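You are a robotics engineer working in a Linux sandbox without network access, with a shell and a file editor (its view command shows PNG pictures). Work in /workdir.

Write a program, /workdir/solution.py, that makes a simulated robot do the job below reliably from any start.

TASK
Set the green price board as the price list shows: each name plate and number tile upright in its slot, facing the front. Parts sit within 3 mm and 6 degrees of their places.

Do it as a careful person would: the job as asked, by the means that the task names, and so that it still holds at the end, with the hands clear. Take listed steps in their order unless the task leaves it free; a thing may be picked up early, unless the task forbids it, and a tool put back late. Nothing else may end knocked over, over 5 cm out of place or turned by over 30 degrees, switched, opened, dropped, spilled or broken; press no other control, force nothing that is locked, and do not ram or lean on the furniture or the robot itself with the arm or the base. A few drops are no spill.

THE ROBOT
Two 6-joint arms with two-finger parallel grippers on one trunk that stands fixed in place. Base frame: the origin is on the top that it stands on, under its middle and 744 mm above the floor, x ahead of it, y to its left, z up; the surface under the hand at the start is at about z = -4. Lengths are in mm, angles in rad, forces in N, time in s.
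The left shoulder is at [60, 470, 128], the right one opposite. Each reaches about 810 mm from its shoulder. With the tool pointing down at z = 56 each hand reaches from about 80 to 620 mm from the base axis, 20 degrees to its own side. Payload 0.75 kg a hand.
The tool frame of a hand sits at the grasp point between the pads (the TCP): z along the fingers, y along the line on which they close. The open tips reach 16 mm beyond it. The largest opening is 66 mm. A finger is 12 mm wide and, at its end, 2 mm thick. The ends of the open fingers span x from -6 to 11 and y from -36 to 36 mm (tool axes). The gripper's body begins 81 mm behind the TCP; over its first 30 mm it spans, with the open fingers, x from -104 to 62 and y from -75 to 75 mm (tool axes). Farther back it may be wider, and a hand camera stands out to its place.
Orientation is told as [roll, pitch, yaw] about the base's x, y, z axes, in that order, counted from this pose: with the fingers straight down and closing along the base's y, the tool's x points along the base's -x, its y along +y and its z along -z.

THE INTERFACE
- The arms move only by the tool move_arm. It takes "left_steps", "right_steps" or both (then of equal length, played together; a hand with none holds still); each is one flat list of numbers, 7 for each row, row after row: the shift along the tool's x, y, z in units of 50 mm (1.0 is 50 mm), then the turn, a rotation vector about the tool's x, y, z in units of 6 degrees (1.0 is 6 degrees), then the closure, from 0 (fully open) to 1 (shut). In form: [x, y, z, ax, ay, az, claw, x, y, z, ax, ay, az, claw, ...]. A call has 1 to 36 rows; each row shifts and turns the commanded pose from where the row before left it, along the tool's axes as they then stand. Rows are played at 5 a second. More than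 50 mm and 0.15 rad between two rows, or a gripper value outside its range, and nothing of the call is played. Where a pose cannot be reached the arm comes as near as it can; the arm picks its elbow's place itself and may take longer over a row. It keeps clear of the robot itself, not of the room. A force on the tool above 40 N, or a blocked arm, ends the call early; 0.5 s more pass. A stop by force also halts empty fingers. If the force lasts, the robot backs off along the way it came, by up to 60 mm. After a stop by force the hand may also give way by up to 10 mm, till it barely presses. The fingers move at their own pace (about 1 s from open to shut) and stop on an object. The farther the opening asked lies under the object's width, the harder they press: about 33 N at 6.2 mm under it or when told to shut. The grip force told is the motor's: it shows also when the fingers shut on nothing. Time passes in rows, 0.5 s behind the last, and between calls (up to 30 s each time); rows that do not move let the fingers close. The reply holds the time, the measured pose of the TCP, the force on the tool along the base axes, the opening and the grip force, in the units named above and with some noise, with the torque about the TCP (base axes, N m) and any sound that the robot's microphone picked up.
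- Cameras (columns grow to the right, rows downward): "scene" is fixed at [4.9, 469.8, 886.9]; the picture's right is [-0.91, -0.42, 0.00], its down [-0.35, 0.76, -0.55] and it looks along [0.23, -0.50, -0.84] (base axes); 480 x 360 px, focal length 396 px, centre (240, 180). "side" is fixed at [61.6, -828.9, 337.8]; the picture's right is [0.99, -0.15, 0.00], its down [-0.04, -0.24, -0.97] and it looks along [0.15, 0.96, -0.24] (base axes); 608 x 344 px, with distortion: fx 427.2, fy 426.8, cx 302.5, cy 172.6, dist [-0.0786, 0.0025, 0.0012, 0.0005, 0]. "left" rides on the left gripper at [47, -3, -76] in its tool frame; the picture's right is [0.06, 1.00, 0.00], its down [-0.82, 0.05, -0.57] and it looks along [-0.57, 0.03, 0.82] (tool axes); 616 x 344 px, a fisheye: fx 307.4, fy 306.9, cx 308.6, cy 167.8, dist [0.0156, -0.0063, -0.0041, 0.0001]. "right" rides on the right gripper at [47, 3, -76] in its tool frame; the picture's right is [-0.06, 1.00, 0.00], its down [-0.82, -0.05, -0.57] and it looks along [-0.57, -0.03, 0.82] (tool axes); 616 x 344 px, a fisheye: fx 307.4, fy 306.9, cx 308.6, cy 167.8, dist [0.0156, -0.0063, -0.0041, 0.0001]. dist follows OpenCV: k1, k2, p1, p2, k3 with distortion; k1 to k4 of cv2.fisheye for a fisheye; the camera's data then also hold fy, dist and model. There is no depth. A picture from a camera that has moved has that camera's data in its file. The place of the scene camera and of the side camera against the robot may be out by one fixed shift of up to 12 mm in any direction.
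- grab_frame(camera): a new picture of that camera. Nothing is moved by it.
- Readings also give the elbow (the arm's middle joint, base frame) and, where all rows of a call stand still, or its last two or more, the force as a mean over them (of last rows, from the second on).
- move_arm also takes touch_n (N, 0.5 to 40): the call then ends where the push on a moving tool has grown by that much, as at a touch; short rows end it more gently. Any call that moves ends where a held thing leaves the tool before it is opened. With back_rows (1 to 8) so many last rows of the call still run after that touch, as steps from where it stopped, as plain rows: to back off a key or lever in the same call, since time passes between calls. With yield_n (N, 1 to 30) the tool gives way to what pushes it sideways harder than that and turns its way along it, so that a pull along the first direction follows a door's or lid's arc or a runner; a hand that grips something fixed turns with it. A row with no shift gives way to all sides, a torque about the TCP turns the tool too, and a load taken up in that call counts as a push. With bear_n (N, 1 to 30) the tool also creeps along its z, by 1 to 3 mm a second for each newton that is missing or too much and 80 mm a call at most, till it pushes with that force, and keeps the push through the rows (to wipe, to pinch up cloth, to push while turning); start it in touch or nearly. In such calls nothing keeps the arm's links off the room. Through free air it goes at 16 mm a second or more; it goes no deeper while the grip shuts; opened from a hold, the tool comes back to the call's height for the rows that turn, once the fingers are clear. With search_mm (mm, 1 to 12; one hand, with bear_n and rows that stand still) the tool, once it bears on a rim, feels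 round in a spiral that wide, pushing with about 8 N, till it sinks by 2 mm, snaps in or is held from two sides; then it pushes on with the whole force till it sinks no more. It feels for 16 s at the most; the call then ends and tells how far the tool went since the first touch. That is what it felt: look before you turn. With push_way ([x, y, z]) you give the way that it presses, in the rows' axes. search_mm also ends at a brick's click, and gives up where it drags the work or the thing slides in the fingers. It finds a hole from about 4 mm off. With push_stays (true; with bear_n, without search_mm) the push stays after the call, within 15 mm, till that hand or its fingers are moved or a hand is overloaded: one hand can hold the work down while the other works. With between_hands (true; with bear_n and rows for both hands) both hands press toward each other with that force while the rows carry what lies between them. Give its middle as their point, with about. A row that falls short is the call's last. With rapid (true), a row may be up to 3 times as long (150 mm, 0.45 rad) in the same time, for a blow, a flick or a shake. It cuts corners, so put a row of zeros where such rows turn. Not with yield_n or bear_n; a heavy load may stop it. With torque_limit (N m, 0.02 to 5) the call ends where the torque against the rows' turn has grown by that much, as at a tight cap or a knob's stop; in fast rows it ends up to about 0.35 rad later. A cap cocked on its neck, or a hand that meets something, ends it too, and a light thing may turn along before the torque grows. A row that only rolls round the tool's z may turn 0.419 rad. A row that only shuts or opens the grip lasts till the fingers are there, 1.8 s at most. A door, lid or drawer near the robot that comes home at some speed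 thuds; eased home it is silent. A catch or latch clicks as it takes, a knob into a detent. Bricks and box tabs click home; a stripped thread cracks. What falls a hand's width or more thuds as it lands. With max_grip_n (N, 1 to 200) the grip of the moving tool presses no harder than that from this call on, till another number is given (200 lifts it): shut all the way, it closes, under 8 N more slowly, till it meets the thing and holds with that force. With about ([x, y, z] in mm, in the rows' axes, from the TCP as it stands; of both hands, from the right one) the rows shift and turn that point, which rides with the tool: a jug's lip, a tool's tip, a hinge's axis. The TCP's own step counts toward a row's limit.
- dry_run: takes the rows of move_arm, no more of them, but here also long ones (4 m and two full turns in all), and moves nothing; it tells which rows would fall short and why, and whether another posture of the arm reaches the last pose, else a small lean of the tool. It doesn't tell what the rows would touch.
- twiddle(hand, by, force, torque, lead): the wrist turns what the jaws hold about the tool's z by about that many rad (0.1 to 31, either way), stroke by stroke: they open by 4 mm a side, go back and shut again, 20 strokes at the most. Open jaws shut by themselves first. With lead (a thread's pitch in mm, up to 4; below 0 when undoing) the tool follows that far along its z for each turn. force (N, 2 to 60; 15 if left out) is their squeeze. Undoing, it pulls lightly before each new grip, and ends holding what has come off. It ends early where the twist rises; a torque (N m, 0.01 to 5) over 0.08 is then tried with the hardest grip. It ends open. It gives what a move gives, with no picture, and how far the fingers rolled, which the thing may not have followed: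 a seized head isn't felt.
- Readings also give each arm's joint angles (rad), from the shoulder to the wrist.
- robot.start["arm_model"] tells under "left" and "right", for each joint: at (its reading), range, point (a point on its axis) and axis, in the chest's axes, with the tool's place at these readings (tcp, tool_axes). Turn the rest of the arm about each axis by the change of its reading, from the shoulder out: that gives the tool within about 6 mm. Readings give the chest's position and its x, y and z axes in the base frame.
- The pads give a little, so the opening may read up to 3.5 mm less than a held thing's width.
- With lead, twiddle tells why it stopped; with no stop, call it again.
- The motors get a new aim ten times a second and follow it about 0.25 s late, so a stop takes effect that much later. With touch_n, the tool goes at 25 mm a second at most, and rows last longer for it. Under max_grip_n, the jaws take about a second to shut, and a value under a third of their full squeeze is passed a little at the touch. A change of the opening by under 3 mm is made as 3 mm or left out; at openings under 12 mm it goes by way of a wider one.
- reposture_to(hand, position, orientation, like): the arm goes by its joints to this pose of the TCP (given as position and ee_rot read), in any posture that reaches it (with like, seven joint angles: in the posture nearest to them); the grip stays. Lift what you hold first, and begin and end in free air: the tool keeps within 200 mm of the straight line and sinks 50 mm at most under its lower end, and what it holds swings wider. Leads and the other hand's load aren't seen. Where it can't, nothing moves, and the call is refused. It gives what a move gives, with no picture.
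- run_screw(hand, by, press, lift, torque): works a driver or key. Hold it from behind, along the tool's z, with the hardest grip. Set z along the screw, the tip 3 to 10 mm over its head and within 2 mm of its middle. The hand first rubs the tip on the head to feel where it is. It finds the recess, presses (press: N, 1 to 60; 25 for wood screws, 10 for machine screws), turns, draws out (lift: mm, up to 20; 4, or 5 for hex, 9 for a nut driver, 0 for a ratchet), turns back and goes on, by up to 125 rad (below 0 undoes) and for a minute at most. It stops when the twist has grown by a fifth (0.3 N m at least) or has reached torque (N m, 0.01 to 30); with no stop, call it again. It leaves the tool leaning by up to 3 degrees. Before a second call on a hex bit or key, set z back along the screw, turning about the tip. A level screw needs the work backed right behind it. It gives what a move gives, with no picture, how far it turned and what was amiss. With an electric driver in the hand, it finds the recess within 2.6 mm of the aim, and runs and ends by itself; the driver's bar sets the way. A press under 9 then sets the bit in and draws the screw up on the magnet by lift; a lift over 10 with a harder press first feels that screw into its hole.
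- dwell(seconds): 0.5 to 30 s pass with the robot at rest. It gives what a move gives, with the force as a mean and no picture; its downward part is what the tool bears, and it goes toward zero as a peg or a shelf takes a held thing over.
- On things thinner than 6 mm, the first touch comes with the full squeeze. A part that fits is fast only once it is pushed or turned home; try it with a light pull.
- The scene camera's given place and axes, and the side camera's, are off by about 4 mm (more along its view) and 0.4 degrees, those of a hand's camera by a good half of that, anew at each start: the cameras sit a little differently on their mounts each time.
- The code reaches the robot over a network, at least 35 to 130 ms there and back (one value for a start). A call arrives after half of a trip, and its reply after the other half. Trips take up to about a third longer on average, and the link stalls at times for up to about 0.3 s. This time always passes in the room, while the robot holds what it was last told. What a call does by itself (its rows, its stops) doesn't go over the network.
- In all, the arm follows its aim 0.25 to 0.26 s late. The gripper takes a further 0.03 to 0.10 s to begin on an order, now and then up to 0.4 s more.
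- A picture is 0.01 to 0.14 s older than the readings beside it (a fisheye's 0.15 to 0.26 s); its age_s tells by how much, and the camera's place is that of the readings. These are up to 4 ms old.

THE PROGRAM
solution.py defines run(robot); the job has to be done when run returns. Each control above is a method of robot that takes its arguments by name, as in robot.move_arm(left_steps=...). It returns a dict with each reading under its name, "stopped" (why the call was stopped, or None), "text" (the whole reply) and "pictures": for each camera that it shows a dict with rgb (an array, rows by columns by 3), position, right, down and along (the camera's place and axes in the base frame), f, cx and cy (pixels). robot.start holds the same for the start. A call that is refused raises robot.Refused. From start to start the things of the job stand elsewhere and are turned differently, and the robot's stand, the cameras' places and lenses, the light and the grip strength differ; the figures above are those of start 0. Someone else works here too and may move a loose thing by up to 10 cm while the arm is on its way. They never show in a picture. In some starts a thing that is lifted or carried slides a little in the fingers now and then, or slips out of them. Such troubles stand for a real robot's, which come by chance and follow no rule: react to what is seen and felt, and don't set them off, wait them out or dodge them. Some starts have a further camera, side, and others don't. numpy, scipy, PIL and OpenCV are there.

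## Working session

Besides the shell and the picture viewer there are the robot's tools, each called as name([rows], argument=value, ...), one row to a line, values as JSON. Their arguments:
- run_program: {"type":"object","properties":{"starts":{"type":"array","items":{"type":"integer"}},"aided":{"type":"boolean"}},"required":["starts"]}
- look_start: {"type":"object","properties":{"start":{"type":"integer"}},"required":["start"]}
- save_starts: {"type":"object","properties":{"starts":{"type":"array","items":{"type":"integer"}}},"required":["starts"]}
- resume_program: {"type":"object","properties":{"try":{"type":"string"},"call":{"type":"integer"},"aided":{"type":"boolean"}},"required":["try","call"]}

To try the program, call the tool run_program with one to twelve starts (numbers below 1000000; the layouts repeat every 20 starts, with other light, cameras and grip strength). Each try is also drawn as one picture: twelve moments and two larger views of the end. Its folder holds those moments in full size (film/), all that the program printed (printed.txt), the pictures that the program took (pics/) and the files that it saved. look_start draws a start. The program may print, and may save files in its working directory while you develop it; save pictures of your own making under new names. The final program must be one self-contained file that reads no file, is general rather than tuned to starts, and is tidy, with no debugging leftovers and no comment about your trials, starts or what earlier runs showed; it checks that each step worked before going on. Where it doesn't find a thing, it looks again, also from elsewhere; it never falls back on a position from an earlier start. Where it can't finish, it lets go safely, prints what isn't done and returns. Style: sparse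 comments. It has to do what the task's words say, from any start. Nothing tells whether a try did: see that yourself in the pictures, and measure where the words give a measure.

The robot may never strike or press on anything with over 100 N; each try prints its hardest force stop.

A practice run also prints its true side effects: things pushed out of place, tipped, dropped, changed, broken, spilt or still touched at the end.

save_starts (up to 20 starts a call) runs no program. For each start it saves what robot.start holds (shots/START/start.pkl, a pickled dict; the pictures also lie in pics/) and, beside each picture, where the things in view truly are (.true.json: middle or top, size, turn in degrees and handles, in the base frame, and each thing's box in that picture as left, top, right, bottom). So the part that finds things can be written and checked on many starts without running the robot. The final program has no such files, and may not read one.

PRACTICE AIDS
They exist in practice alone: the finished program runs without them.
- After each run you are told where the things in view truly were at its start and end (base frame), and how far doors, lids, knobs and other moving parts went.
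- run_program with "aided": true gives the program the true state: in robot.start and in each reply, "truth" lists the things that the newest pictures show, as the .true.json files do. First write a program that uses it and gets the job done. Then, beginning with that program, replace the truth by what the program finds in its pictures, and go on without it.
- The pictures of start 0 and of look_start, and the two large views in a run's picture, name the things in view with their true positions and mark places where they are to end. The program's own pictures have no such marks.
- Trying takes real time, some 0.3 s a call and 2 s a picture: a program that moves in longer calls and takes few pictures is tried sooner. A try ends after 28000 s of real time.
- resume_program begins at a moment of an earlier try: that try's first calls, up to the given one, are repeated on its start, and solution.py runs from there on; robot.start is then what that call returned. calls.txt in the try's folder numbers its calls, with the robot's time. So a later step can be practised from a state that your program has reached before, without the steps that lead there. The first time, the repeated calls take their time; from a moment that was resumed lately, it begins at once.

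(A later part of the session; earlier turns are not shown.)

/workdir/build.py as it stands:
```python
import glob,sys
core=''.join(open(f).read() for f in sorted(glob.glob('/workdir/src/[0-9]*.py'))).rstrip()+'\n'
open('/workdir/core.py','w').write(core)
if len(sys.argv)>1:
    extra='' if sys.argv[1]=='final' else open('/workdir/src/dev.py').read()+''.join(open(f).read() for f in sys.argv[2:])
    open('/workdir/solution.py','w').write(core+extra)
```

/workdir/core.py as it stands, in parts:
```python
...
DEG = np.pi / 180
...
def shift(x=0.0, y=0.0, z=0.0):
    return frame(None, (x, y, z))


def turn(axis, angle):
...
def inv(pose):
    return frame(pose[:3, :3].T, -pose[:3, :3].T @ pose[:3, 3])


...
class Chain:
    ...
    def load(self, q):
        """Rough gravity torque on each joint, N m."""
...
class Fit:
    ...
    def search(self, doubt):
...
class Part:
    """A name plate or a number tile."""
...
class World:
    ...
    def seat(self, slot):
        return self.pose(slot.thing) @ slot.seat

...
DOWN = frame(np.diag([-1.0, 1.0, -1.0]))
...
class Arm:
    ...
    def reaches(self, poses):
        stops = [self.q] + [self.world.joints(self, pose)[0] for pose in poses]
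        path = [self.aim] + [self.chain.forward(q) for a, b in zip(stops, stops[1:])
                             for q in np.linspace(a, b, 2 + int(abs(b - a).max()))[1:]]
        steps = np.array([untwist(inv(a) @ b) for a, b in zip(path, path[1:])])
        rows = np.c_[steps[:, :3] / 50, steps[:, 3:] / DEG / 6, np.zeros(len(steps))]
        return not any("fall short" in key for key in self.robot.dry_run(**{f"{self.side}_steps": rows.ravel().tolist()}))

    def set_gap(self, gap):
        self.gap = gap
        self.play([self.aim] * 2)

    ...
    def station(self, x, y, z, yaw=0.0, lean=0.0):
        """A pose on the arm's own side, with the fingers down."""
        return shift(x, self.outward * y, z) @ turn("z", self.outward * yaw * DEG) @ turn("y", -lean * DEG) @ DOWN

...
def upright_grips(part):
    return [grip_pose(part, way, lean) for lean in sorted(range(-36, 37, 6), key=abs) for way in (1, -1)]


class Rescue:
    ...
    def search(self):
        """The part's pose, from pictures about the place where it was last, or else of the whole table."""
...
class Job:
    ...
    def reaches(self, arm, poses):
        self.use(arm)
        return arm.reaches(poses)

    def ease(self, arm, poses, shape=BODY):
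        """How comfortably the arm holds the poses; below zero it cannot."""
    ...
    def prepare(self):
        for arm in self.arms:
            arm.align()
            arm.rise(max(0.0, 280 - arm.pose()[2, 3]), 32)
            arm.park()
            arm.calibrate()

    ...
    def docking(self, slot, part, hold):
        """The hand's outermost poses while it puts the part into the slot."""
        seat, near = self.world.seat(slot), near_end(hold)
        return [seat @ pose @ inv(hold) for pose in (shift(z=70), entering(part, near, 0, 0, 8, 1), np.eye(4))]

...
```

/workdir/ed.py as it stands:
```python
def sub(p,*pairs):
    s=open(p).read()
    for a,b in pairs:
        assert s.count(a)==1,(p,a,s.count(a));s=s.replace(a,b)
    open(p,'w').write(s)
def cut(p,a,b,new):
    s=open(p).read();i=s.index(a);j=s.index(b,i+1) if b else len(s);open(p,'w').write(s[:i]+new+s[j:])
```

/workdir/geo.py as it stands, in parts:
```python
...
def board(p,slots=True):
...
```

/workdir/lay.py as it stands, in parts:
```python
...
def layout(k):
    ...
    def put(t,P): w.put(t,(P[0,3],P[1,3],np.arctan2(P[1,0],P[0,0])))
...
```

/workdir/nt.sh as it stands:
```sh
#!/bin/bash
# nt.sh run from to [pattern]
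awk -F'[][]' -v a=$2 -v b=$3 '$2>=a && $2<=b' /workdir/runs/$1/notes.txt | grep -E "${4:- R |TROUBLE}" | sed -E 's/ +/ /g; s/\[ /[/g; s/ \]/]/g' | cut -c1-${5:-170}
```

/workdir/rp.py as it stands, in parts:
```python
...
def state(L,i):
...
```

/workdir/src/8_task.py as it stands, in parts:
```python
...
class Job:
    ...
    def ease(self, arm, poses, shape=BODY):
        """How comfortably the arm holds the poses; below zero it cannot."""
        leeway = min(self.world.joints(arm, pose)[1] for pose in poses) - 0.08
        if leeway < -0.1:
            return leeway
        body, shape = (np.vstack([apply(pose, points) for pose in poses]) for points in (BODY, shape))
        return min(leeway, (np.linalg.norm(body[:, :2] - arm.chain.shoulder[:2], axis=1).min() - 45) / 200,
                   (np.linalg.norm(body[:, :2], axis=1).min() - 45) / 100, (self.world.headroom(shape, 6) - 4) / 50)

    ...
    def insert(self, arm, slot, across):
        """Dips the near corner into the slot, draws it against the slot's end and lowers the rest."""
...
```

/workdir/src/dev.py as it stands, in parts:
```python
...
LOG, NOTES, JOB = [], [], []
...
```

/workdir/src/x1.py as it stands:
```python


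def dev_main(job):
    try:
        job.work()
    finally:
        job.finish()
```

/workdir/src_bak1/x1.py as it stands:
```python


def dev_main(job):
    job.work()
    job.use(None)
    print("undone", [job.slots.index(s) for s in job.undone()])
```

run_program(starts=[200,201,202,203,204,205,206,207,208,209,210,211], aided=true)

```text
start 200: the program ran to its end; ended at 528 s after 336 calls; force stops 0; side effects: none; picture: runs/026_start200/film.png
truly, at the start (base frame, mm): price board middle [312.0, 19.0, 52.0], turned -99.0 degrees; kiwi name plate middle [369.0, 284.0, 55.0], turned -96.0 degrees; number zero tile middle [247.0, -206.0, 25.0], turned -106.0 degrees; number seven tile middle [323.0, -275.0, 45.0], turned -106.0 degrees; number five tile middle [266.0, -307.0, 35.0], turned -106.0 degrees; avocado name plate middle [232.0, 298.0, 25.0], turned -96.0 degrees; number one tile middle [222.0, -294.0, 25.0], turned -106.0 degrees; number four tile middle [279.0, -262.0, 35.0], turned -106.0 degrees; number eight tile middle [311.0, -319.0, 45.0], turned -106.0 degrees; lime name plate middle [278.0, 293.0, 35.0], turned -96.0 degrees; number zero tile middle [234.0, -250.0, 25.0], turned -106.0 degrees; number five tile middle [254.0, -351.0, 35.0], turned -106.0 degrees; number nine tile middle [298.0, -363.0, 45.0], turned -106.0 degrees; price list middle [525.0, 81.0, 125.0], turned -96.0 degrees; number six tile middle [335.0, -230.0, 45.0], turned -106.0 degrees; number three tile middle [291.0, -218.0, 35.0], turned -106.0 degrees
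truly, at the end (base frame, mm): price board middle [312.0, 19.0, 52.0], turned -99.0 degrees; kiwi name plate middle [276.0, 111.0, 30.0], turned -99.0 degrees; number zero tile middle [357.0, -19.0, 94.0], turned -99.0 degrees; number seven tile middle [250.0, -58.0, 30.0], turned -99.0 degrees; number five tile middle [348.0, -74.0, 94.0], turned -99.0 degrees; avocado name plate middle [325.0, 104.0, 62.0], turned -99.0 degrees; number one tile middle [307.0, -11.0, 62.0], turned -99.0 degrees; number four tile middle [299.0, -66.0, 62.0], turned -99.0 degrees; number eight tile middle [293.0, -108.0, 62.0], turned -99.0 degrees; lime name plate middle [375.0, 96.0, 94.0], turned -99.0 degrees; number zero tile middle [259.0, -3.0, 30.0], turned -99.0 degrees; number five tile middle [243.0, -100.0, 30.0], turned -99.0 degrees; number nine tile middle [342.0, -115.0, 94.0], turned -100.0 degrees; number two tile middle [209.0, -339.0, 25.0], turned -106.0 degrees; lemon name plate middle [323.0, 288.0, 45.0], turned -96.0 degrees; plate holder middle [300.0, 291.0, 16.0], turned -96.0 degrees
The price board is set.
calls 337 cpu 34

start 201: the program ran to its end; ended at 539 s after 299 calls; force stops 0; side effects: none; picture: runs/026_start201/film.png
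truly, at the start (base frame, mm): price board middle [268.0, 47.0, 52.0], turned -109.0 degrees; kiwi name plate middle [379.0, 380.0, 55.0], turned -78.0 degrees; number zero tile middle [93.0, -187.0, 25.0], turned -84.0 degrees; number seven tile middle [190.0, -222.0, 45.0], turned -84.0 degrees; number five tile middle [149.0, -273.0, 35.0], turned -84.0 degrees; avocado name plate middle [244.0, 351.0, 25.0], turned -78.0 degrees; number one tile middle [103.0, -278.0, 25.0], turned -84.0 degrees; number four tile middle [144.0, -228.0, 35.0], turned -84.0 degrees; number eight tile middle [195.0, -268.0, 45.0], turned -84.0 degrees; lime name plate middle [289.0, 360.0, 35.0], turned -78.0 degrees; number zero tile middle [98.0, -233.0, 25.0], turned -84.0 degrees; number five tile middle [154.0, -319.0, 35.0], turned -84.0 degrees; number nine tile middle [200.0, -314.0, 45.0], turned -84.0 degrees; number six tile middle [184.0, -177.0, 45.0], turned -84.0 degrees; price list middle [512.0, -39.0, 124.0], turned -95.0 degrees; number three tile middle [139.0, -182.0, 35.0], turned -84.0 degrees
truly, at the end (base frame, mm): price board middle [200.0, 68.0, 52.0], turned -108.0 degrees; kiwi name plate middle [179.0, 166.0, 30.0], turned -108.0 degrees; number zero tile middle [142.0, 55.0, 30.0], turned -108.0 degrees; number seven tile middle [190.0, -222.0, 45.0], turned -83.0 degrees; number five tile middle [149.0, -273.0, 35.0], turned -83.0 degrees; avocado name plate middle [226.0, 149.0, 62.0], turned -108.0 degrees; number one tile middle [190.0, 39.0, 62.0], turned -108.0 degrees; number four tile middle [173.0, -14.0, 62.0], turned -108.0 degrees; number eight tile middle [160.0, -53.0, 62.0], turned -108.0 degrees; lime name plate middle [274.0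, 135.0, 94.0], turned -108.0 degrees; number zero tile middle [237.0, 24.0, 94.0], turned -108.0 degrees; number five tile middle [221.0, -30.0, 94.0], turned -108.0 degrees; number nine tile middle [207.0, -69.0, 94.0], turned -108.0 degrees; lemon name plate middle [334.0, 370.0, 45.0], turned -78.0 degrees; plate holder middle [312.0, 365.0, 16.0], turned -78.0 degrees; number two tile middle [109.0, -324.0, 25.0], turned -83.0 degrees
76 advance [2] out of reach
76 advance [2] out of reach
76 advance [2] out of reach
76 advance [2] out of reach
76 advance [2] out of reach
76 advance [2] out of reach
76 advance [2] out of reach
76 advance [2] out of reach
76 advance [2] out of reach
76 advance [3] out of reach
76 advance [3] out of reach
76 advance [3] out of reach
76 advance [3] out of reach
76 advance [3] out of reach
76 advance [3] out of reach
76 advance [3] out of reach
76 advance [3] out of reach
76 advance [3] out of reach
299 advance [2] out of reach
299 advance [2] out of reach
299 advance [2] out of reach
299 advance [2] out of reach
299 advance [3] out of reach
299 advance [3] out of reach
299 advance [3] out of reach
299 advance [3] out of reach
Not done: bottom line, digit 2
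Not done: bottom line, digit 3
Last trouble: out of reach
calls 300 cpu 59

start 202: the program ran to its end; ended at 635 s after 367 calls; force stops 0; side effects: none; picture: runs/026_start202/film.png
truly, at the start (base frame, mm): price board middle [306.0, 15.0, 56.0], turned -105.0 degrees; kiwi name plate middle [492.0, 333.0, 59.0], turned -94.0 degrees; number zero tile middle [327.0, -208.0, 29.0], turned -102.0 degrees; number seven tile middle [408.0, -273.0, 49.0], turned -102.0 degrees; number five tile middle [353.0, -308.0, 39.0], turned -102.0 degrees; avocado name plate middle [354.0, 342.0, 29.0], turned -94.0 degrees; number one tile middle [308.0, -298.0, 29.0], turned -102.0 degrees; number four tile middle [363.0, -263.0, 39.0], turned -102.0 degrees; number eight tile middle [398.0, -318.0, 49.0], turned -102.0 degrees; lime name plate middle [400.0, 339.0, 39.0], turned -94.0 degrees; number zero tile middle [318.0, -253.0, 29.0], turned -102.0 degrees; number five tile middle [343.0, -353.0, 39.0], turned -102.0 degrees; number nine tile middle [388.0, -363.0, 49.0], turned -102.0 degrees; number three tile middle [372.0, -218.0, 39.0], turned -102.0 degrees; number six tile middle [417.0, -228.0, 49.0], turned -102.0 degrees; number two tile middle [298.0, -343.0, 29.0], turned -102.0 degrees
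truly, at the end (base frame, mm): price board middle [306.0, 15.0, 56.0], turned -105.0 degrees; kiwi name plate middle [280.0, 110.0, 34.0], turned -105.0 degrees; number zero tile middle [250.0, -1.0, 34.0], turned -105.0 degrees; number seven tile middle [234.0, -55.0, 34.0], turned -106.0 degrees; number five tile middle [331.0, -82.0, 98.0], turned -105.0 degrees; avocado name plate middle [328.0, 98.0, 66.0], turned -105.0 degrees; number one tile middle [298.0, -14.0, 66.0], turned -106.0 degrees; number four tile middle [283.0, -68.0, 66.0], turned -105.0 degrees; number eight tile middle [272.0, -108.0, 66.0], turned -105.0 degrees; lime name plate middle [376.0, 84.0, 98.0], turned -105.0 degrees; number zero tile middle [346.0, -27.0, 98.0], turned -106.0 degrees; number five tile middle [223.0, -96.0, 34.0], turned -105.0 degrees; number nine tile middle [319.0, -122.0, 98.0], turned -106.0 degrees; number two tile middle [298.0, -343.0, 29.0], turned -102.0 degrees; lemon name plate middle [446.0, 336.0, 49.0], turned -94.0 degrees; plate holder middle [423.0, 338.0, 20.0], turned -94.0 degrees
The price board is set.
calls 368 cpu 43

start 203: the program ran to its end; ended at 571 s after 332 calls; force stops 0; side effects: none; picture: runs/026_start203/film.png
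truly, at the start (base frame, mm): price board middle [261.0, 46.0, 54.0], turned -87.0 degrees; kiwi name plate middle [302.0, 318.0, 57.0], turned -113.0 degrees; number zero tile middle [327.0, -186.0, 27.0], turned -101.0 degrees; number seven tile middle [408.0, -248.0, 47.0], turned -101.0 degrees; number five tile middle [354.0, -285.0, 37.0], turned -101.0 degrees; avocado name plate middle [176.0, 372.0, 27.0], turned -113.0 degrees; number one tile middle [309.0, -276.0, 27.0], turned -101.0 degrees; number four tile middle [363.0, -240.0, 37.0], turned -101.0 degrees; number eight tile middle [399.0, -294.0, 47.0], turned -101.0 degrees; lime name plate middle [218.0, 354.0, 37.0], turned -113.0 degrees; number zero tile middle [318.0, -231.0, 27.0], turned -101.0 degrees; number five tile middle [345.0, -330.0, 37.0], turned -101.0 degrees; number nine tile middle [390.0, -339.0, 47.0], turned -101.0 degrees; price list middle [527.0, 115.0, 127.0], turned -92.0 degrees; number two tile middle [300.0, -321.0, 27.0], turned -101.0 degrees; number six tile middle [417.0, -203.0, 47.0], turned -101.0 degrees
truly, at the end (base frame, mm): price board middle [261.0, 46.0, 54.0], turned -87.0 degrees; kiwi name plate middle [206.0, 129.0, 32.0], turned -86.0 degrees; number zero tile middle [312.0, 19.0, 96.0], turned -87.0 degrees; number seven tile middle [216.0, -43.0, 32.0], turned -87.0 degrees; number five tile middle [218.0, -85.0, 32.0], turned -87.0 degrees; avocado name plate middle [256.0, 131.0, 64.0], turned -87.0 degrees; number one tile middle [263.0, 16.0, 64.0], turned -87.0 degrees; number four tile middle [266.0, -40.0, 64.0], turned -87.0 degrees; number eight tile middle [269.0, -82.0, 64.0], turned -87.0 degrees; lime name plate middle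 [305.0, 135.0, 96.0], turned -87.0 degrees; number zero tile middle [212.0, 13.0, 32.0], turned -87.0 degrees; number five tile middle [315.0, -37.0, 96.0], turned -87.0 degrees; number nine tile middle [318.0, -79.0, 96.0], turned -87.0 degrees; lemon name plate middle [260.0, 336.0, 47.0], turned -113.0 degrees; number two tile middle [300.0, -321.0, 27.0], turned -101.0 degrees; plate holder middle [239.0, 345.0, 18.0], turned -113.0 degrees
The price board is set.
calls 333 cpu 33

start 204: the program ran to its end; ended at 582 s after 355 calls; force stops 0; side effects: none; picture: runs/026_start204/film.png
truly, at the start (base frame, mm): price board middle [280.0, 62.0, 55.0], turned -75.0 degrees; kiwi name plate middle [368.0, 355.0, 58.0], turned -114.0 degrees; number zero tile middle [301.0, -168.0, 28.0], turned -104.0 degrees; number seven tile middle [380.0, -235.0, 48.0], turned -104.0 degrees; number five tile middle [324.0, -268.0, 38.0], turned -104.0 degrees; avocado name plate middle [242.0, 411.0, 28.0], turned -114.0 degrees; number one tile middle [279.0, -258.0, 28.0], turned -104.0 degrees; number four tile middle [335.0, -224.0, 38.0], turned -104.0 degrees; number eight tile middle [369.0, -279.0, 48.0], turned -104.0 degrees; lime name plate middle [284.0, 393.0, 38.0], turned -114.0 degrees; number zero tile middle [290.0, -213.0, 28.0], turned -104.0 degrees; number five tile middle [313.0, -313.0, 38.0], turned -104.0 degrees; number nine tile middle [358.0, -324.0, 48.0], turned -104.0 degrees; number six tile middle [390.0, -190.0, 48.0], turned -104.0 degrees; number three tile middle [346.0, -179.0, 38.0], turned -104.0 degrees; number two tile middle [268.0, -302.0, 28.0], turned -104.0 degrees
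truly, at the end (base frame, mm): price board middle [280.0, 62.0, 55.0], turned -75.0 degrees; kiwi name plate middle [209.0, 133.0, 33.0], turned -75.0 degrees; number zero tile middle [335.0, 46.0, 97.0], turned -75.0 degrees; number seven tile middle [253.0, -33.0, 33.0], turned -75.0 degrees; number five tile middle [264.0, -75.0, 33.0], turned -76.0 degrees; avocado name plate middle [258.0, 145.0, 65.0], turned -75.0 degrees; number one tile middle [287.0, 33.0, 65.0], turned -75.0 degrees; number four tile middle [301.0, -21.0, 65.0], turned -75.0 degrees; number eight tile middle [312.0, -62.0, 65.0], turned -75.0 degrees; lime name plate middle [307.0, 157.0, 97.0], turned -75.0 degrees; number zero tile middle [239.0, 21.0, 33.0], turned -75.0 degrees; number five tile middle [349.0, -9.0, 97.0], turned -75.0 degrees; number nine tile middle [361.0, -49.0, 97.0], turned -75.0 degrees; lemon name plate middle [326.0, 374.0, 48.0], turned -114.0 degrees; plate holder middle [305.0, 383.0, 19.0], turned -114.0 degrees; number two tile middle [268.0, -303.0, 28.0], turned -104.0 degrees
The price board is set.
calls 356 cpu 35

start 205: the program ran to its end; ended at 562 s after 347 calls; force stops 0; side effects: none; picture: runs/026_start205/film.png
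truly, at the start (base frame, mm): price board middle [305.0, 7.0, 58.0], turned -95.0 degrees; kiwi name plate middle [321.0, 306.0, 61.0], turned -93.0 degrees; number zero tile middle [318.0, -284.0, 31.0], turned -75.0 degrees; number seven tile middle [419.0, -305.0, 51.0], turned -75.0 degrees; number five tile middle [386.0, -361.0, 41.0], turned -75.0 degrees; avocado name plate middle [183.0, 312.0, 31.0], turned -93.0 degrees; number one tile middle [341.0, -373.0, 31.0], turned -75.0 degrees; number four tile middle [374.0, -317.0, 41.0], turned -75.0 degrees; number eight tile middle [430.0, -350.0, 51.0], turned -75.0 degrees; lime name plate middle [229.0, 310.0, 41.0], turned -93.0 degrees; number zero tile middle [330.0, -328.0, 31.0], turned -75.0 degrees; number five tile middle [397.0, -406.0, 41.0], turned -75.0 degrees; number nine tile middle [442.0, -394.0, 51.0], turned -75.0 degrees; number three tile middle [362.0, -272.0, 41.0], turned -75.0 degrees; number six tile middle [407.0, -261.0, 51.0], turned -75.0 degrees; number two tile middle [353.0, -417.0, 31.0], turned -75.0 degrees
truly, at the end (base frame, mm): price board middle [305.0, 7.0, 58.0], turned -95.0 degrees; kiwi name plate middle [263.0, 96.0, 36.0], turned -95.0 degrees; number zero tile middle [253.0, -19.0, 36.0], turned -95.0 degrees; number seven tile middle [249.0, -75.0, 36.0], turned -94.0 degrees; number five tile middle [245.0, -117.0, 36.0], turned -95.0 degrees; avocado name plate middle [312.0, 92.0, 68.0], turned -94.0 degrees; number one tile middle [303.0, -23.0, 68.0], turned -95.0 degrees; number four tile middle [299.0, -79.0, 68.0], turned -95.0 degrees; number eight tile middle [295.0, -121.0, 68.0], turned -95.0 degrees; lime name plate middle [362.0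, 88.0, 100.0], turned -95.0 degrees; number zero tile middle [353.0, -28.0, 100.0], turned -95.0 degrees; number five tile middle [348.0, -83.0, 100.0], turned -95.0 degrees; number nine tile middle [345.0, -125.0, 100.0], turned -95.0 degrees; number two tile middle [352.0, -418.0, 31.0], turned -75.0 degrees; lemon name plate middle [275.0, 308.0, 51.0], turned -93.0 degrees; tile holder middle [378.0, -339.0, 17.0], turned -75.0 degrees
The price board is set.
calls 348 cpu 35

start 206: the program ran to its end; ended at 573 s after 344 calls; force stops 0; side effects: none; picture: runs/026_start206/film.png
truly, at the start (base frame, mm): price board middle [401.0, 8.0, 52.0], turned -88.0 degrees; kiwi name plate middle [327.0, 356.0, 55.0], turned -49.0 degrees; number zero tile middle [304.0, -276.0, 25.0], turned -71.0 degrees; number seven tile middle [406.0, -289.0, 45.0], turned -71.0 degrees; number five tile middle [378.0, -348.0, 35.0], turned -71.0 degrees; avocado name plate middle [222.0, 267.0, 25.0], turned -49.0 degrees; number one tile middle [335.0, -363.0, 25.0], turned -71.0 degrees; number four tile middle [363.0, -305.0, 35.0], turned -71.0 degrees; number eight tile middle [421.0, -333.0, 45.0], turned -71.0 degrees; lime name plate middle [257.0, 297.0, 35.0], turned -49.0 degrees; number zero tile middle [319.0, -320.0, 25.0], turned -71.0 degrees; number five tile middle [393.0, -391.0, 35.0], turned -71.0 degrees; number nine tile middle [437.0, -376.0, 45.0], turned -71.0 degrees; number six tile middle [391.0, -246.0, 45.0], turned -71.0 degrees; number three tile middle [348.0, -261.0, 35.0], turned -71.0 degrees; tile holder middle [370.0, -326.0, 11.0], turned -71.0 degrees
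truly, at the end (base frame, mm): price board middle [401.0, 8.0, 52.0], turned -88.0 degrees; kiwi name plate middle [348.0, 93.0, 30.0], turned -88.0 degrees; number zero tile middle [352.0, -23.0, 30.0], turned -88.0 degrees; number seven tile middle [354.0, -79.0, 30.0], turned -88.0 degrees; number five tile middle [454.0, -76.0, 94.0], turned -88.0 degrees; avocado name plate middle [398.0, 95.0, 62.0], turned -88.0 degrees; number one tile middle [402.0, -22.0, 62.0], turned -88.0 degrees; number four tile middle [404.0, -77.0, 62.0], turned -88.0 degrees; number eight tile middle [406.0, -119.0, 62.0], turned -88.0 degrees; lime name plate middle [448.0, 96.0, 94.0], turned -88.0 degrees; number zero tile middle [452.0, -20.0, 94.0], turned -88.0 degrees; number five tile middle [355.0, -121.0, 30.0], turned -88.0 degrees; number nine tile middle [456.0, -118.0, 94.0], turned -88.0 degrees; number two tile middle [350.0, -407.0, 25.0], turned -71.0 degrees; lemon name plate middle [292.0, 327.0, 45.0], turned -49.0 degrees; plate holder middle [274.0, 312.0, 16.0], turned -49.0 degrees
The price board is set.
calls 345 cpu 32

start 207: the program ran to its end; ended at 553 s after 332 calls; force stops 0; side effects: none; picture: runs/026_start207/film.png
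truly, at the start (base frame, mm): price board middle [290.0, 75.0, 51.0], turned -85.0 degrees; kiwi name plate middle [355.0, 354.0, 54.0], turned -115.0 degrees; number zero tile middle [237.0, -158.0, 24.0], turned -89.0 degrees; number seven tile middle [329.0, -202.0, 44.0], turned -89.0 degrees; number five tile middle [284.0, -249.0, 34.0], turned -89.0 degrees; avocado name plate middle [230.0, 414.0, 24.0], turned -115.0 degrees; number one tile middle [238.0, -250.0, 24.0], turned -89.0 degrees; number four tile middle [283.0, -203.0, 34.0], turned -89.0 degrees; number eight tile middle [330.0, -248.0, 44.0], turned -89.0 degrees; lime name plate middle [271.0, 394.0, 34.0], turned -115.0 degrees; number zero tile middle [237.0, -204.0, 24.0], turned -89.0 degrees; number five tile middle [285.0, -295.0, 34.0], turned -89.0 degrees; number nine tile middle [331.0, -294.0, 44.0], turned -89.0 degrees; number six tile middle [328.0, -156.0, 44.0], turned -89.0 degrees; number three tile middle [283.0, -157.0, 34.0], turned -89.0 degrees; tile holder middle [284.0, -226.0, 10.0], turned -89.0 degrees
truly, at the end (base frame, mm): price board middle [290.0, 75.0, 51.0], turned -85.0 degrees; kiwi name plate middle [234.0, 157.0, 29.0], turned -85.0 degrees; number zero tile middle [243.0, 41.0, 29.0], turned -85.0 degrees; number seven tile middle [247.0, -15.0, 29.0], turned -86.0 degrees; number five tile middle [347.0, -7.0, 93.0], turned -85.0 degrees; avocado name plate middle [283.0, 161.0, 61.0], turned -86.0 degrees; number one tile middle [292.0, 45.0, 61.0], turned -86.0 degrees; number four tile middle [297.0, -11.0, 61.0], turned -86.0 degrees; number eight tile middle [300.0, -53.0, 61.0], turned -85.0 degrees; lime name plate middle [333.0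, 164.0, 93.0], turned -86.0 degrees; number zero tile middle [342.0, 49.0, 93.0], turned -86.0 degrees; number five tile middle [250.0, -56.0, 29.0], turned -85.0 degrees; number nine tile middle [350.0, -49.0, 93.0], turned -86.0 degrees; lemon name plate middle [313.0, 374.0, 44.0], turned -115.0 degrees; plate holder middle [292.0, 384.0, 15.0], turned -115.0 degrees; number two tile middle [239.0, -296.0, 24.0], turned -89.0 degrees
The price board is set.
calls 333 cpu 34

start 208: the program ran to its end; ended at 607 s after 373 calls; force stops 0; side effects: none; picture: runs/026_start208/film.png
truly, at the start (base frame, mm): price board middle [307.0, -20.0, 57.0], turned -90.0 degrees; kiwi name plate middle [278.0, 243.0, 60.0], turned -93.0 degrees; number zero tile middle [295.0, -275.0, 30.0], turned -115.0 degrees; number seven tile middle [359.0, -355.0, 50.0], turned -115.0 degrees; number five tile middle [298.0, -377.0, 40.0], turned -115.0 degrees; avocado name plate middle [140.0, 250.0, 30.0], turned -93.0 degrees; number one tile middle [256.0, -358.0, 30.0], turned -115.0 degrees; number four tile middle [317.0, -336.0, 40.0], turned -115.0 degrees; number eight tile middle [340.0, -397.0, 50.0], turned -115.0 degrees; lime name plate middle [186.0, 248.0, 40.0], turned -93.0 degrees; number zero tile middle [275.0, -316.0, 30.0], turned -115.0 degrees; number five tile middle [278.0, -419.0, 40.0], turned -115.0 degrees; number nine tile middle [320.0, -439.0, 50.0], turned -115.0 degrees; number two tile middle [237.0, -400.0, 30.0], turned -115.0 degrees; number six tile middle [378.0, -313.0, 50.0], turned -115.0 degrees; number three tile middle [336.0, -294.0, 40.0], turned -115.0 degrees
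truly, at the end (base frame, mm): price board middle [307.0, -20.0, 57.0], turned -90.0 degrees; kiwi name plate middle [258.0, 66.0, 35.0], turned -90.0 degrees; number zero tile middle [357.0, -51.0, 99.0], turned -90.0 degrees; number seven tile middle [257.0, -107.0, 35.0], turned -90.0 degrees; number five tile middle [257.0, -148.0, 35.0], turned -90.0 degrees; avocado name plate middle [308.0, 66.0, 67.0], turned -90.0 degrees; number one tile middle [307.0, -50.0, 67.0], turned -90.0 degrees; number four tile middle [307.0, -106.0, 67.0], turned -90.0 degrees; number eight tile middle [307.0, -149.0, 67.0], turned -90.0 degrees; lime name plate middle [357.0, 66.0, 99.0], turned -90.0 degrees; number zero tile middle [257.0, -50.0, 35.0], turned -90.0 degrees; number five tile middle [357.0, -107.0, 99.0], turned -90.0 degrees; number nine tile middle [357.0, -148.0, 99.0], turned -90.0 degrees; number two tile middle [236.0, -400.0, 30.0], turned -115.0 degrees; tile holder middle [307.0, -357.0, 16.0], turned -115.0 degrees; number six tile middle [378.0, -314.0, 50.0], turned -115.0 degrees
The price board is set.
calls 374 cpu 41

start 209: the program ran to its end; ended at 545 s after 347 calls; force stops 0; side effects: none; picture: runs/026_start209/film.png
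truly, at the start (base frame, mm): price board middle [246.0, 67.0, 59.0], turned -78.0 degrees; kiwi name plate middle [378.0, 427.0, 62.0], turned -74.0 degrees; number zero tile middle [259.0, -163.0, 32.0], turned -84.0 degrees; number seven tile middle [355.0, -199.0, 52.0], turned -84.0 degrees; number five tile middle [314.0, -250.0, 42.0], turned -84.0 degrees; avocado name plate middle [246.0, 388.0, 32.0], turned -74.0 degrees; number one tile middle [268.0, -254.0, 32.0], turned -84.0 degrees; number four tile middle [309.0, -204.0, 42.0], turned -84.0 degrees; number eight tile middle [359.0, -245.0, 52.0], turned -84.0 degrees; lime name plate middle [290.0, 401.0, 42.0], turned -74.0 degrees; number zero tile middle [263.0, -209.0, 32.0], turned -84.0 degrees; number five tile middle [318.0, -296.0, 42.0], turned -84.0 degrees; number nine tile middle [364.0, -291.0, 52.0], turned -84.0 degrees; number six tile middle [350.0, -154.0, 52.0], turned -84.0 degrees; number three tile middle [304.0, -158.0, 42.0], turned -84.0 degrees; tile holder middle [311.0, -227.0, 18.0], turned -84.0 degrees
truly, at the end (base frame, mm): price board middle [246.0, 67.0, 59.0], turned -78.0 degrees; kiwi name plate middle [179.0, 141.0, 37.0], turned -78.0 degrees; number zero tile middle [301.0, 48.0, 101.0], turned -78.0 degrees; number seven tile middle [215.0, -28.0, 37.0], turned -78.0 degrees; number five tile middle [223.0, -69.0, 37.0], turned -78.0 degrees; avocado name plate middle [227.0, 152.0, 69.0], turned -78.0 degrees; number one tile middle [252.0, 37.0, 69.0], turned -78.0 degrees; number four tile middle [263.0, -17.0, 69.0], turned -78.0 degrees; number eight tile middle [272.0, -58.0, 69.0], turned -78.0 degrees; lime name plate middle [276.0,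 162.0, 101.0], turned -78.0 degrees; number zero tile middle [203.0, 27.0, 37.0], turned -78.0 degrees; number five tile middle [312.0, -7.0, 101.0], turned -78.0 degrees; number nine tile middle [321.0, -47.0, 101.0], turned -78.0 degrees; lemon name plate middle [334.0, 414.0, 52.0], turned -74.0 degrees; plate holder middle [312.0, 407.0, 23.0], turned -74.0 degrees; number two tile middle [272.0, -300.0, 32.0], turned -84.0 degrees
The price board is set.
calls 348 cpu 33

start 210: the program ran to its end; ended at 579 s after 347 calls; force stops 0; side effects: none; picture: runs/026_start210/film.png
truly, at the start (base frame, mm): price board middle [311.0, 38.0, 57.0], turned -92.0 degrees; kiwi name plate middle [400.0, 376.0, 60.0], turned -65.0 degrees; number zero tile middle [318.0, -240.0, 30.0], turned -88.0 degrees; number seven tile middle [412.0, -282.0, 50.0], turned -88.0 degrees; number five tile middle [367.0, -330.0, 40.0], turned -88.0 degrees; avocado name plate middle [275.0, 316.0, 30.0], turned -65.0 degrees; number one tile middle [322.0, -331.0, 30.0], turned -88.0 degrees; number four tile middle [366.0, -284.0, 40.0], turned -88.0 degrees; number eight tile middle [413.0, -328.0, 50.0], turned -88.0 degrees; lime name plate middle [317.0, 336.0, 40.0], turned -65.0 degrees; number zero tile middle [320.0, -286.0, 30.0], turned -88.0 degrees; number five tile middle [369.0, -376.0, 40.0], turned -88.0 degrees; number nine tile middle [415.0, -374.0, 50.0], turned -88.0 degrees; number three tile middle [364.0, -238.0, 40.0], turned -88.0 degrees; number six tile middle [410.0, -236.0, 50.0], turned -88.0 degrees; price list middle [575.0, 88.0, 130.0], turned -101.0 degrees
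truly, at the end (base frame, mm): price board middle [311.0, 38.0, 57.0], turned -92.0 degrees; kiwi name plate middle [263.0, 126.0, 35.0], turned -92.0 degrees; number zero tile middle [260.0, 10.0, 35.0], turned -91.0 degrees; number seven tile middle [258.0, -47.0, 35.0], turned -91.0 degrees; number five tile middle [257.0, -88.0, 35.0], turned -92.0 degrees; avocado name plate middle [313.0, 124.0, 67.0], turned -92.0 degrees; number one tile middle [310.0, 8.0, 67.0], turned -92.0 degrees; number four tile middle [308.0, -47.0, 67.0], turned -92.0 degrees; number eight tile middle [307.0, -90.0, 67.0], turned -92.0 degrees; lime name plate middle [363.0, 123.0, 99.0], turned -92.0 degrees; number zero tile middle [360.0, 6.0, 99.0], turned -92.0 degrees; number five tile middle [359.0, -50.0, 99.0], turned -92.0 degrees; number nine tile middle [357.0, -92.0, 99.0], turned -91.0 degrees; lemon name plate middle [358.0, 356.0, 50.0], turned -65.0 degrees; number two tile middle [323.0, -377.0, 30.0], turned -88.0 degrees; plate holder middle [337.0, 346.0, 21.0], turned -65.0 degrees
The price board is set.
calls 348 cpu 36

start 211: the program ran to its end; ended at 842 s after 476 calls; force stops 0; side effects: none; picture: runs/026_start211/film.png
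truly, at the start (base frame, mm): price board middle [345.0, 79.0, 55.0], turned -53.0 degrees; kiwi name plate middle [367.0, 374.0, 58.0], turned -97.0 degrees; number zero tile middle [262.0, -196.0, 28.0], turned -71.0 degrees; number seven tile middle [364.0, -209.0, 48.0], turned -71.0 degrees; number five tile middle [336.0, -268.0, 38.0], turned -71.0 degrees; avocado name plate middle [230.0, 391.0, 28.0], turned -97.0 degrees; number one tile middle [292.0, -283.0, 28.0], turned -71.0 degrees; number four tile middle [321.0, -225.0, 38.0], turned -71.0 degrees; number eight tile middle [379.0, -253.0, 48.0], turned -71.0 degrees; lime name plate middle [276.0, 385.0, 38.0], turned -97.0 degrees; number zero tile middle [277.0, -240.0, 28.0], turned -71.0 degrees; number five tile middle [351.0, -311.0, 38.0], turned -71.0 degrees; number nine tile middle [394.0, -296.0, 48.0], turned -71.0 degrees; number six tile middle [349.0, -166.0, 48.0], turned -71.0 degrees; number three tile middle [305.0, -181.0, 38.0], turned -71.0 degrees; tile holder middle [328.0, -246.0, 14.0], turned -71.0 degrees
truly, at the end (base frame, mm): price board middle [345.0, 79.0, 55.0], turned -53.0 degrees; kiwi name plate middle [253.0, 117.0, 33.0], turned -53.0 degrees; number zero tile middle [324.0, 24.0, 33.0], turned -53.0 degrees; number seven tile middle [358.0, -20.0, 33.0], turned -53.0 degrees; number five tile middle [383.0, -53.0, 33.0], turned -53.0 degrees; avocado name plate middle [293.0, 148.0, 65.0], turned -53.0 degrees; number one tile middle [363.0, 55.0, 65.0], turned -53.0 degrees; number four tile middle [398.0, 10.0, 65.0], turned -53.0 degrees; number eight tile middle [423.0, -23.0, 65.0], turned -53.0 degrees; lime name plate middle [333.0, 178.0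, 97.0], turned -53.0 degrees; number zero tile middle [403.0, 85.0, 97.0], turned -52.0 degrees; number five tile middle [437.0, 41.0, 97.0], turned -53.0 degrees; number nine tile middle [462.0, 7.0, 97.0], turned -53.0 degrees; lemon name plate middle [322.0, 380.0, 48.0], turned -97.0 degrees; plate holder middle [299.0, 383.0, 19.0], turned -97.0 degrees; number two tile middle [307.0, -327.0, 28.0], turned -71.0 degrees
The price board is set.
calls 477 cpu 49
```

```bash
cd /workdir; ./nt.sh 026_start201 0 80 "board|glide|dry|PLAN" 140 | head -50
```

```text
[2] glide left to [289.4 28.8 280.] miss [4.7 -8.2 40.] F[0.4 -0.5 -1.6] o65.9
[3] glide left to [300. 520. 290.] miss [-2. 0.2 6.5] F[-2. -1.6 -2.] o65.9
[9] glide right to [290.3 -203. 296.3] miss [0. 0. 0.] F[-0.4 -0.3 0.9] o65.9
[10] glide right to [300. -520. 290.] miss [-1.3 0.6 4.8] F[-3.7 -0.1 -2.9] o65.9
[15] glide left to [200. 340. 320.] miss [-0.6 -1.4 3.1] F[2.1 0.2 0.1] o65.9
[16] discover left price board -
[17] glide left to [210. 90. 300.] miss [-0.4 -0.5 3.8] F[-1.2 4.3 -1.7] o65.9
[18] discover left price board q0.98 s762 [266.6 40. -109.] z-7.2
[19] glide left to [300. 520. 290.] miss [-2.1 1.4 -0.7] F[-3.1 -0.8 -3.1] o65.9
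[20] glide right to [200. -340. 320.] miss [-1.3 -1.2 2.8] F[3.4 1.4 2.4] o65.8
[21] track right price board q0.98 s204 [264.1 40.8 -109.2] z-7.5
[22] glide right to [210. -90. 300.] miss [0.6 1.1 0.8] F[-1.2 -4.1 -2.6] o65.8
[23] track right price board q0.96 s515 [266.2 44.3 -108.9] z-7.0
[24] dry_run ['every row is in reach: ']
[25] glide right to [226.6 -194.9 288.3] miss [-0.4 0.2 0.2] F[1. 3.2 2.3] o65.8
[26] track right price board q0.97 s322 [266.2 44.5 -108.8] z-7.3
[27] dry_run ['every row is in reach: ']
[28] glide right to [283.9 -104.3 147.4] miss [0.5 -1.1 0.1] F[-0.1 0.7 1.3] o65.8
[29] track right price board -
[30] glide right to [300. -520. 290.] miss [0.3 0.5 1.1] F[-2.2 0.5 -3.] o65.8
[31] glide left to [200. 340. 320.] miss [0.2 -1.2 -1.6] F[1. 0.2 0.5] o65.9
[32] discover left price board q0.96 s474 [198.9 65.7 -108.3] z-7.1
[33] glide left to [210. 90. 300.] miss [-0.4 0.7 -0.] F[-1.4 4.7 -2.9] o65.9
[34] track left price board q0.97 s451 [199.5 65.1 -108.3] z-6.8
[35] glide left to [300. 520. 290.] miss [-1.4 1.1 0.5] F[0.2 -0.1 0.8] o65.9
[36] glide right to [200. -340. 320.] miss [-0.8 -0.9 -0.9] F[2.1 1.1 2.] o65.8
[37] track right price board q0.93 s287 [197.7 65.4 -108.6] z-7.1
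[38] glide right to [210. -90. 300.] miss [-0.7 0.8 1.4] F[-0.8 -4.3 -2.4] o65.8
[39] track right price board q0.93 s291 [197.5 65.5 -108.6] z-6.8
[40] glide right to [300. -520. 290.] miss [-0.8 -0.1 -1.6] F[-2.6 1. -1.5] o65.8
[41] dry_run ['every row is in reach: ']
[42] glide left to [177.2 359.5 118.3] miss [0.2 0.8 -0.6] F[-0.1 0.5 1.6] o65.9
[43] track left price board q0.95 s119 [198.3 65.1 -108.7] z-7.7
[44] dry_run ['every row is in reach: ']
[45] glide left to [248.9 326.4 133.] miss [-0.5 -1.4 0.5] F[-1.3 1.7 -1.6] o65.9
[46] track left price board q0.97 s211 [198.2 65.2 -108.7] z-7.3
[47] glide left to [300. 520. 290.] miss [-0.4 0.1 0.7] F[-2.2 -1. -2.9] o65.9
[48] dry_run ['every row is in reach: ']
[49] glide right to [19.6 -314.9 107.4] miss [0.3 0.1 -0.7] F[1. -0.7 2.] o65.8
[51] dry_run ['every row is in reach: ']
[52] glide right to [9.8 -230. 60.1] miss [-0.6 1. 2.3] F[0.7 -1.7 -0.5] o65.8
[53] track right price board q0.73 s37 [198.1 65.7 -108.6] z-7.6
[54] dry_run ['every row is in reach: ']
[54] plan PLAN 18>1 via 1 right 0.03
[55] glide right to [88.6 -186. 121.5] miss [-0.6 -0.1 0.4] F[-0.9 -3.2 -0.4] o65.8
[56] track right price board q0.95 s242 [198.1 66.1 -108.7] z-7.8
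[57] glide right to [88.6 -185.6 75.4] miss [0.5 -1.4 -1.2] F[0.7 0. 1.5] o22.4
[58] track right price board q0.73 s85 [198.1 65.9 -108.6] z-7.6
[59] glide right to [88.6 -185.5 41.3] miss [-0.2 -0.1 0.] F[0.1 0.9 1.5] o22.4
[61] glide right to [88.8 -185.5 66.] miss [0. 0.5 0.6] F[-0.3 0.3 -3.3] o5.0
```

View /workdir/runs/026_start201/film.png

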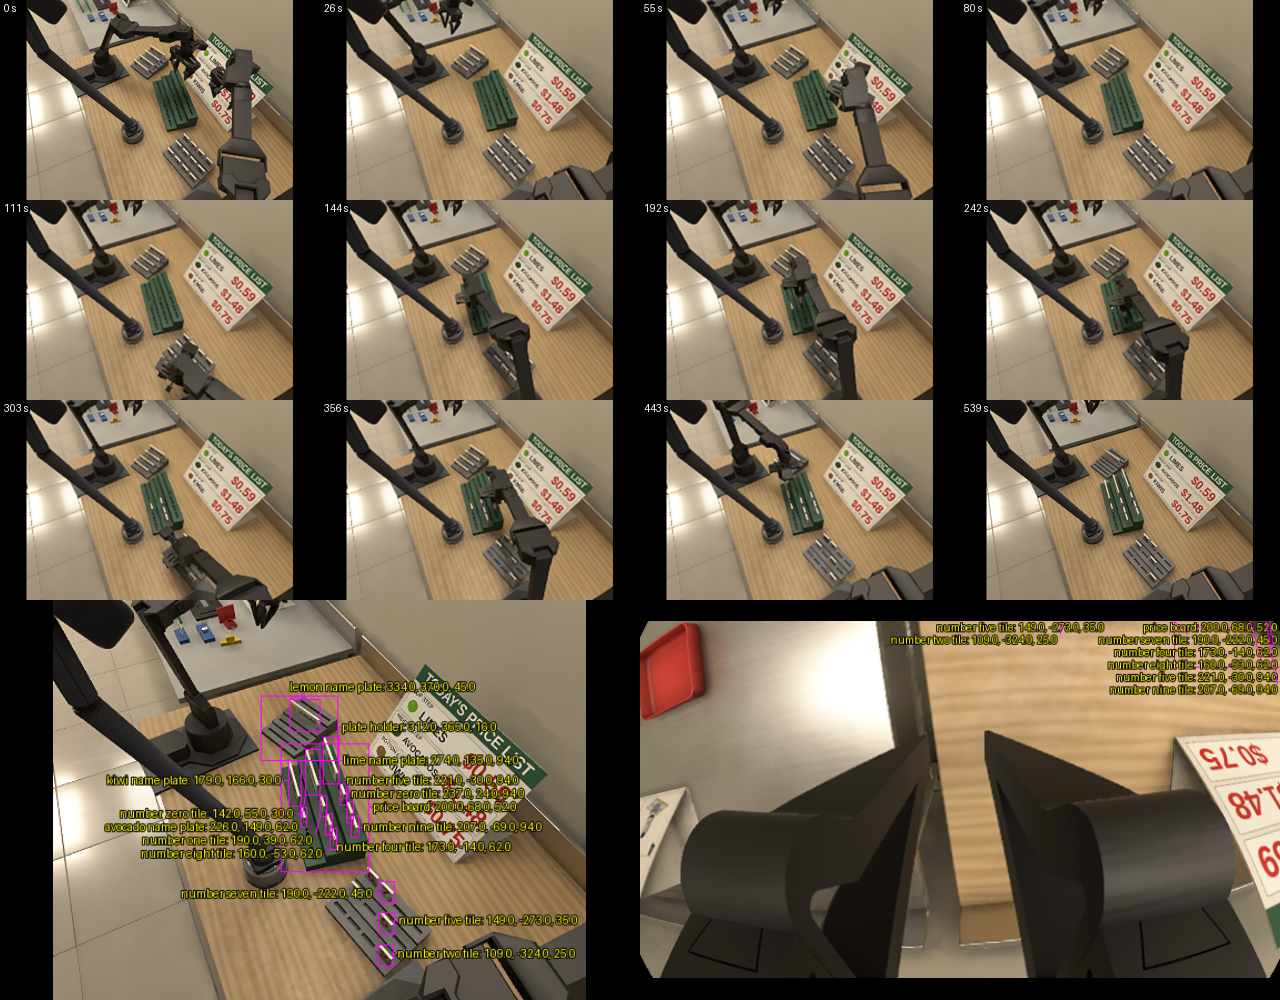

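```bash
cd /workdir && cat > src/x8.py <<'EOF'


def dev_main(job):
    job.prepare()
    arm = job.arms[1]
    for gap in (66.0, 0.0):
        arm.set_gap(gap)
        for y, yaw in ((0, 90), (-40, 90), (40, 90), (0, -60), (0, 0)):
            ok = [x for x in range(150, 70, -5) if arm.reaches([arm.station(250, 100, 200, -yaw), shift(x, y, 55) @ turn("z", yaw * DEG) @ DOWN])]
            print(gap, y, yaw, min(ok, default=None), end="; ")
    print(LOG[-1][2]["text"][:400])
EOF
python3 build.py dev src/x8.py
cat > mv.py <<'EOF'
"""20 layouts with the board moved: which slots can't be planned"""
from lay import *
n=bad=0
for k in range(int(sys.argv[1]),int(sys.argv[2])):
    job=layout(k);w=job.world;b0=w.state[w.cells[w.board]].copy();rng=np.random.default_rng(k)
    if w.plates not in w.cells: w.put(w.plates,(300,370,-1.57))
    for _ in range(14):
        a,r=rng.uniform(0,6.28),rng.uniform(50,100);w.put(w.board,b0+[r*np.cos(a),r*np.sin(a),0])
        R_=[(tuple(w.state[w.cells[t]][:2]),(sx+8,sy+8),w.state[w.cells[t]][2]/DEG) for t,(sx,sy) in zip(w.things+[w.sheet],((324,150),(194,138),(156,184),(420,200)))]+[((0,0),(110,110),0)]
        if any(cv2.rotatedRectangleIntersection(R_[0],c)[0] for c in R_[1:]): continue
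        n+=1;no=[]
        for i,s in enumerate(w.board.slots):
            p=Part(s.width)
            if not any(job.ease(arm,job.docking(s,p,inv(g)))>0 for g in upright_grips(p) for arm in job.arms[::-1 if s.width<50 else 9]): no.append(i)
        if no: bad+=1;print(k,np.round(w.state[w.cells[w.board]]*[1,1,1/DEG]),no,np.round(w.seat(w.board.slots[no[-1]])[:2,3]))
print(bad,n)
EOF
export OMP_NUM_THREADS=1; python3 mv.py 0 10 > /tmp/a.txt & python3 mv.py 10 20 > /tmp/b.txt; wait; cat /tmp/a.txt /tmp/b.txt
```

```text
0 31
0 44
```

run_program(starts=[6], aided=true)

```text
start 6: the program ran to its end; ended at 39 s after 176 calls; force stops 0; side effects: none; picture: runs/027_start6/film.png
truly, at the start (base frame, mm): price board middle [401.0, 8.0, 52.0], turned -88.0 degrees; kiwi name plate middle [327.0, 356.0, 55.0], turned -49.0 degrees; number zero tile middle [304.0, -276.0, 25.0], turned -71.0 degrees; number seven tile middle [406.0, -289.0, 45.0], turned -71.0 degrees; number five tile middle [378.0, -348.0, 35.0], turned -71.0 degrees; avocado name plate middle [222.0, 267.0, 25.0], turned -49.0 degrees; number one tile middle [335.0, -363.0, 25.0], turned -71.0 degrees; number four tile middle [363.0, -305.0, 35.0], turned -71.0 degrees; number eight tile middle [421.0, -333.0, 45.0], turned -71.0 degrees; lime name plate middle [257.0, 297.0, 35.0], turned -49.0 degrees; number zero tile middle [319.0, -320.0, 25.0], turned -71.0 degrees; number five tile middle [393.0, -391.0, 35.0], turned -71.0 degrees; number nine tile middle [437.0, -376.0, 45.0], turned -71.0 degrees; number two tile middle [350.0, -407.0, 25.0], turned -71.0 degrees; number six tile middle [391.0, -246.0, 45.0], turned -71.0 degrees; tile holder middle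 [370.0, -326.0, 11.0], turned -71.0 degrees
truly, at the end (base frame, mm): price board middle [401.0, 8.0, 52.0], turned -88.0 degrees; kiwi name plate middle [327.0, 356.0, 55.0], turned -49.0 degrees; number zero tile middle [304.0, -276.0, 25.0], turned -71.0 degrees; number seven tile middle [406.0, -289.0, 45.0], turned -71.0 degrees; number five tile middle [378.0, -348.0, 35.0], turned -71.0 degrees; avocado name plate middle [222.0, 267.0, 25.0], turned -49.0 degrees; number one tile middle [335.0, -363.0, 25.0], turned -71.0 degrees; number four tile middle [363.0, -305.0, 35.0], turned -71.0 degrees; number eight tile middle [421.0, -333.0, 45.0], turned -71.0 degrees; lime name plate middle [257.0, 297.0, 35.0], turned -49.0 degrees; number zero tile middle [319.0, -320.0, 25.0], turned -71.0 degrees; number five tile middle [393.0, -391.0, 35.0], turned -71.0 degrees; number nine tile middle [437.0, -376.0, 45.0], turned -71.0 degrees; number two tile middle [350.0, -407.0, 25.0], turned -71.0 degrees; lemon name plate middle [292.0, 327.0, 45.0], turned -49.0 degrees; plate holder middle [274.0, 312.0, 16.0], turned -49.0 degrees
66.0 0 90 95; 66.0 -40 90 85; 66.0 40 90 85; 66.0 0 -60 90; 66.0 0 0 75; 0.0 0 90 85; 0.0 -40 90 75; 0.0 40 90 75; 0.0 0 -60 75; 0.0 0 0 75; every row is in reach
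calls 177 cpu 0
```

```bash
cd /workdir && python3 - <<'EOF'
import glob,re,json
P={}
for f in sorted(glob.glob('runs/0[12]*/notes.txt')):
    k=int(re.search(r'start(\d+)',f)[1])%20
    for l in open(f):
        if 'discover_sheet' in l: P[k]=[float(v) for v in l.split('[')[-1].strip(']\n').split()];break
print(sorted(P),[round(P[k][0]) for k in sorted(P)]);json.dump(P,open('sheets.json','w'))
EOF
python3 - <<'EOF'
import sys; sys.path.insert(0,'/workdir')
from ed import *
sub('/workdir/mv.py',("    for _ in range(14):","    S=json.load(open('sheets.json')).get(str(k))\n    if S: w.put(w.sheet,np.array(S)*[1,1,DEG])\n    for _ in range(60):"))
sub('/workdir/src/8_task.py',("(np.linalg.norm(body[:, :2], axis=1).min() - 45) / 100","(np.linalg.norm(body[:, :2], axis=1).min() - 22) / 200"))
EOF
python3 build.py; export OMP_NUM_THREADS=1; python3 mv.py 0 10 > /tmp/a.txt & python3 mv.py 10 20 > /tmp/b.txt; wait; cat /tmp/a.txt /tmp/b.txt
```

```text
[0, 1, 2, 3, 4, 5, 6, 7, 8, 9, 10, 11, 12, 13, 14, 15, 16, 17, 18, 19] [516, 510, 647, 532, 546, 627, 602, 559, 586, 510, 568, 628, 622, 580, 614, 491, 534, 530, 632, 598]
0 175
0 193
```

```bash
cd /workdir; python3 build.py dev src/x1.py
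```

```text
(no output)
```

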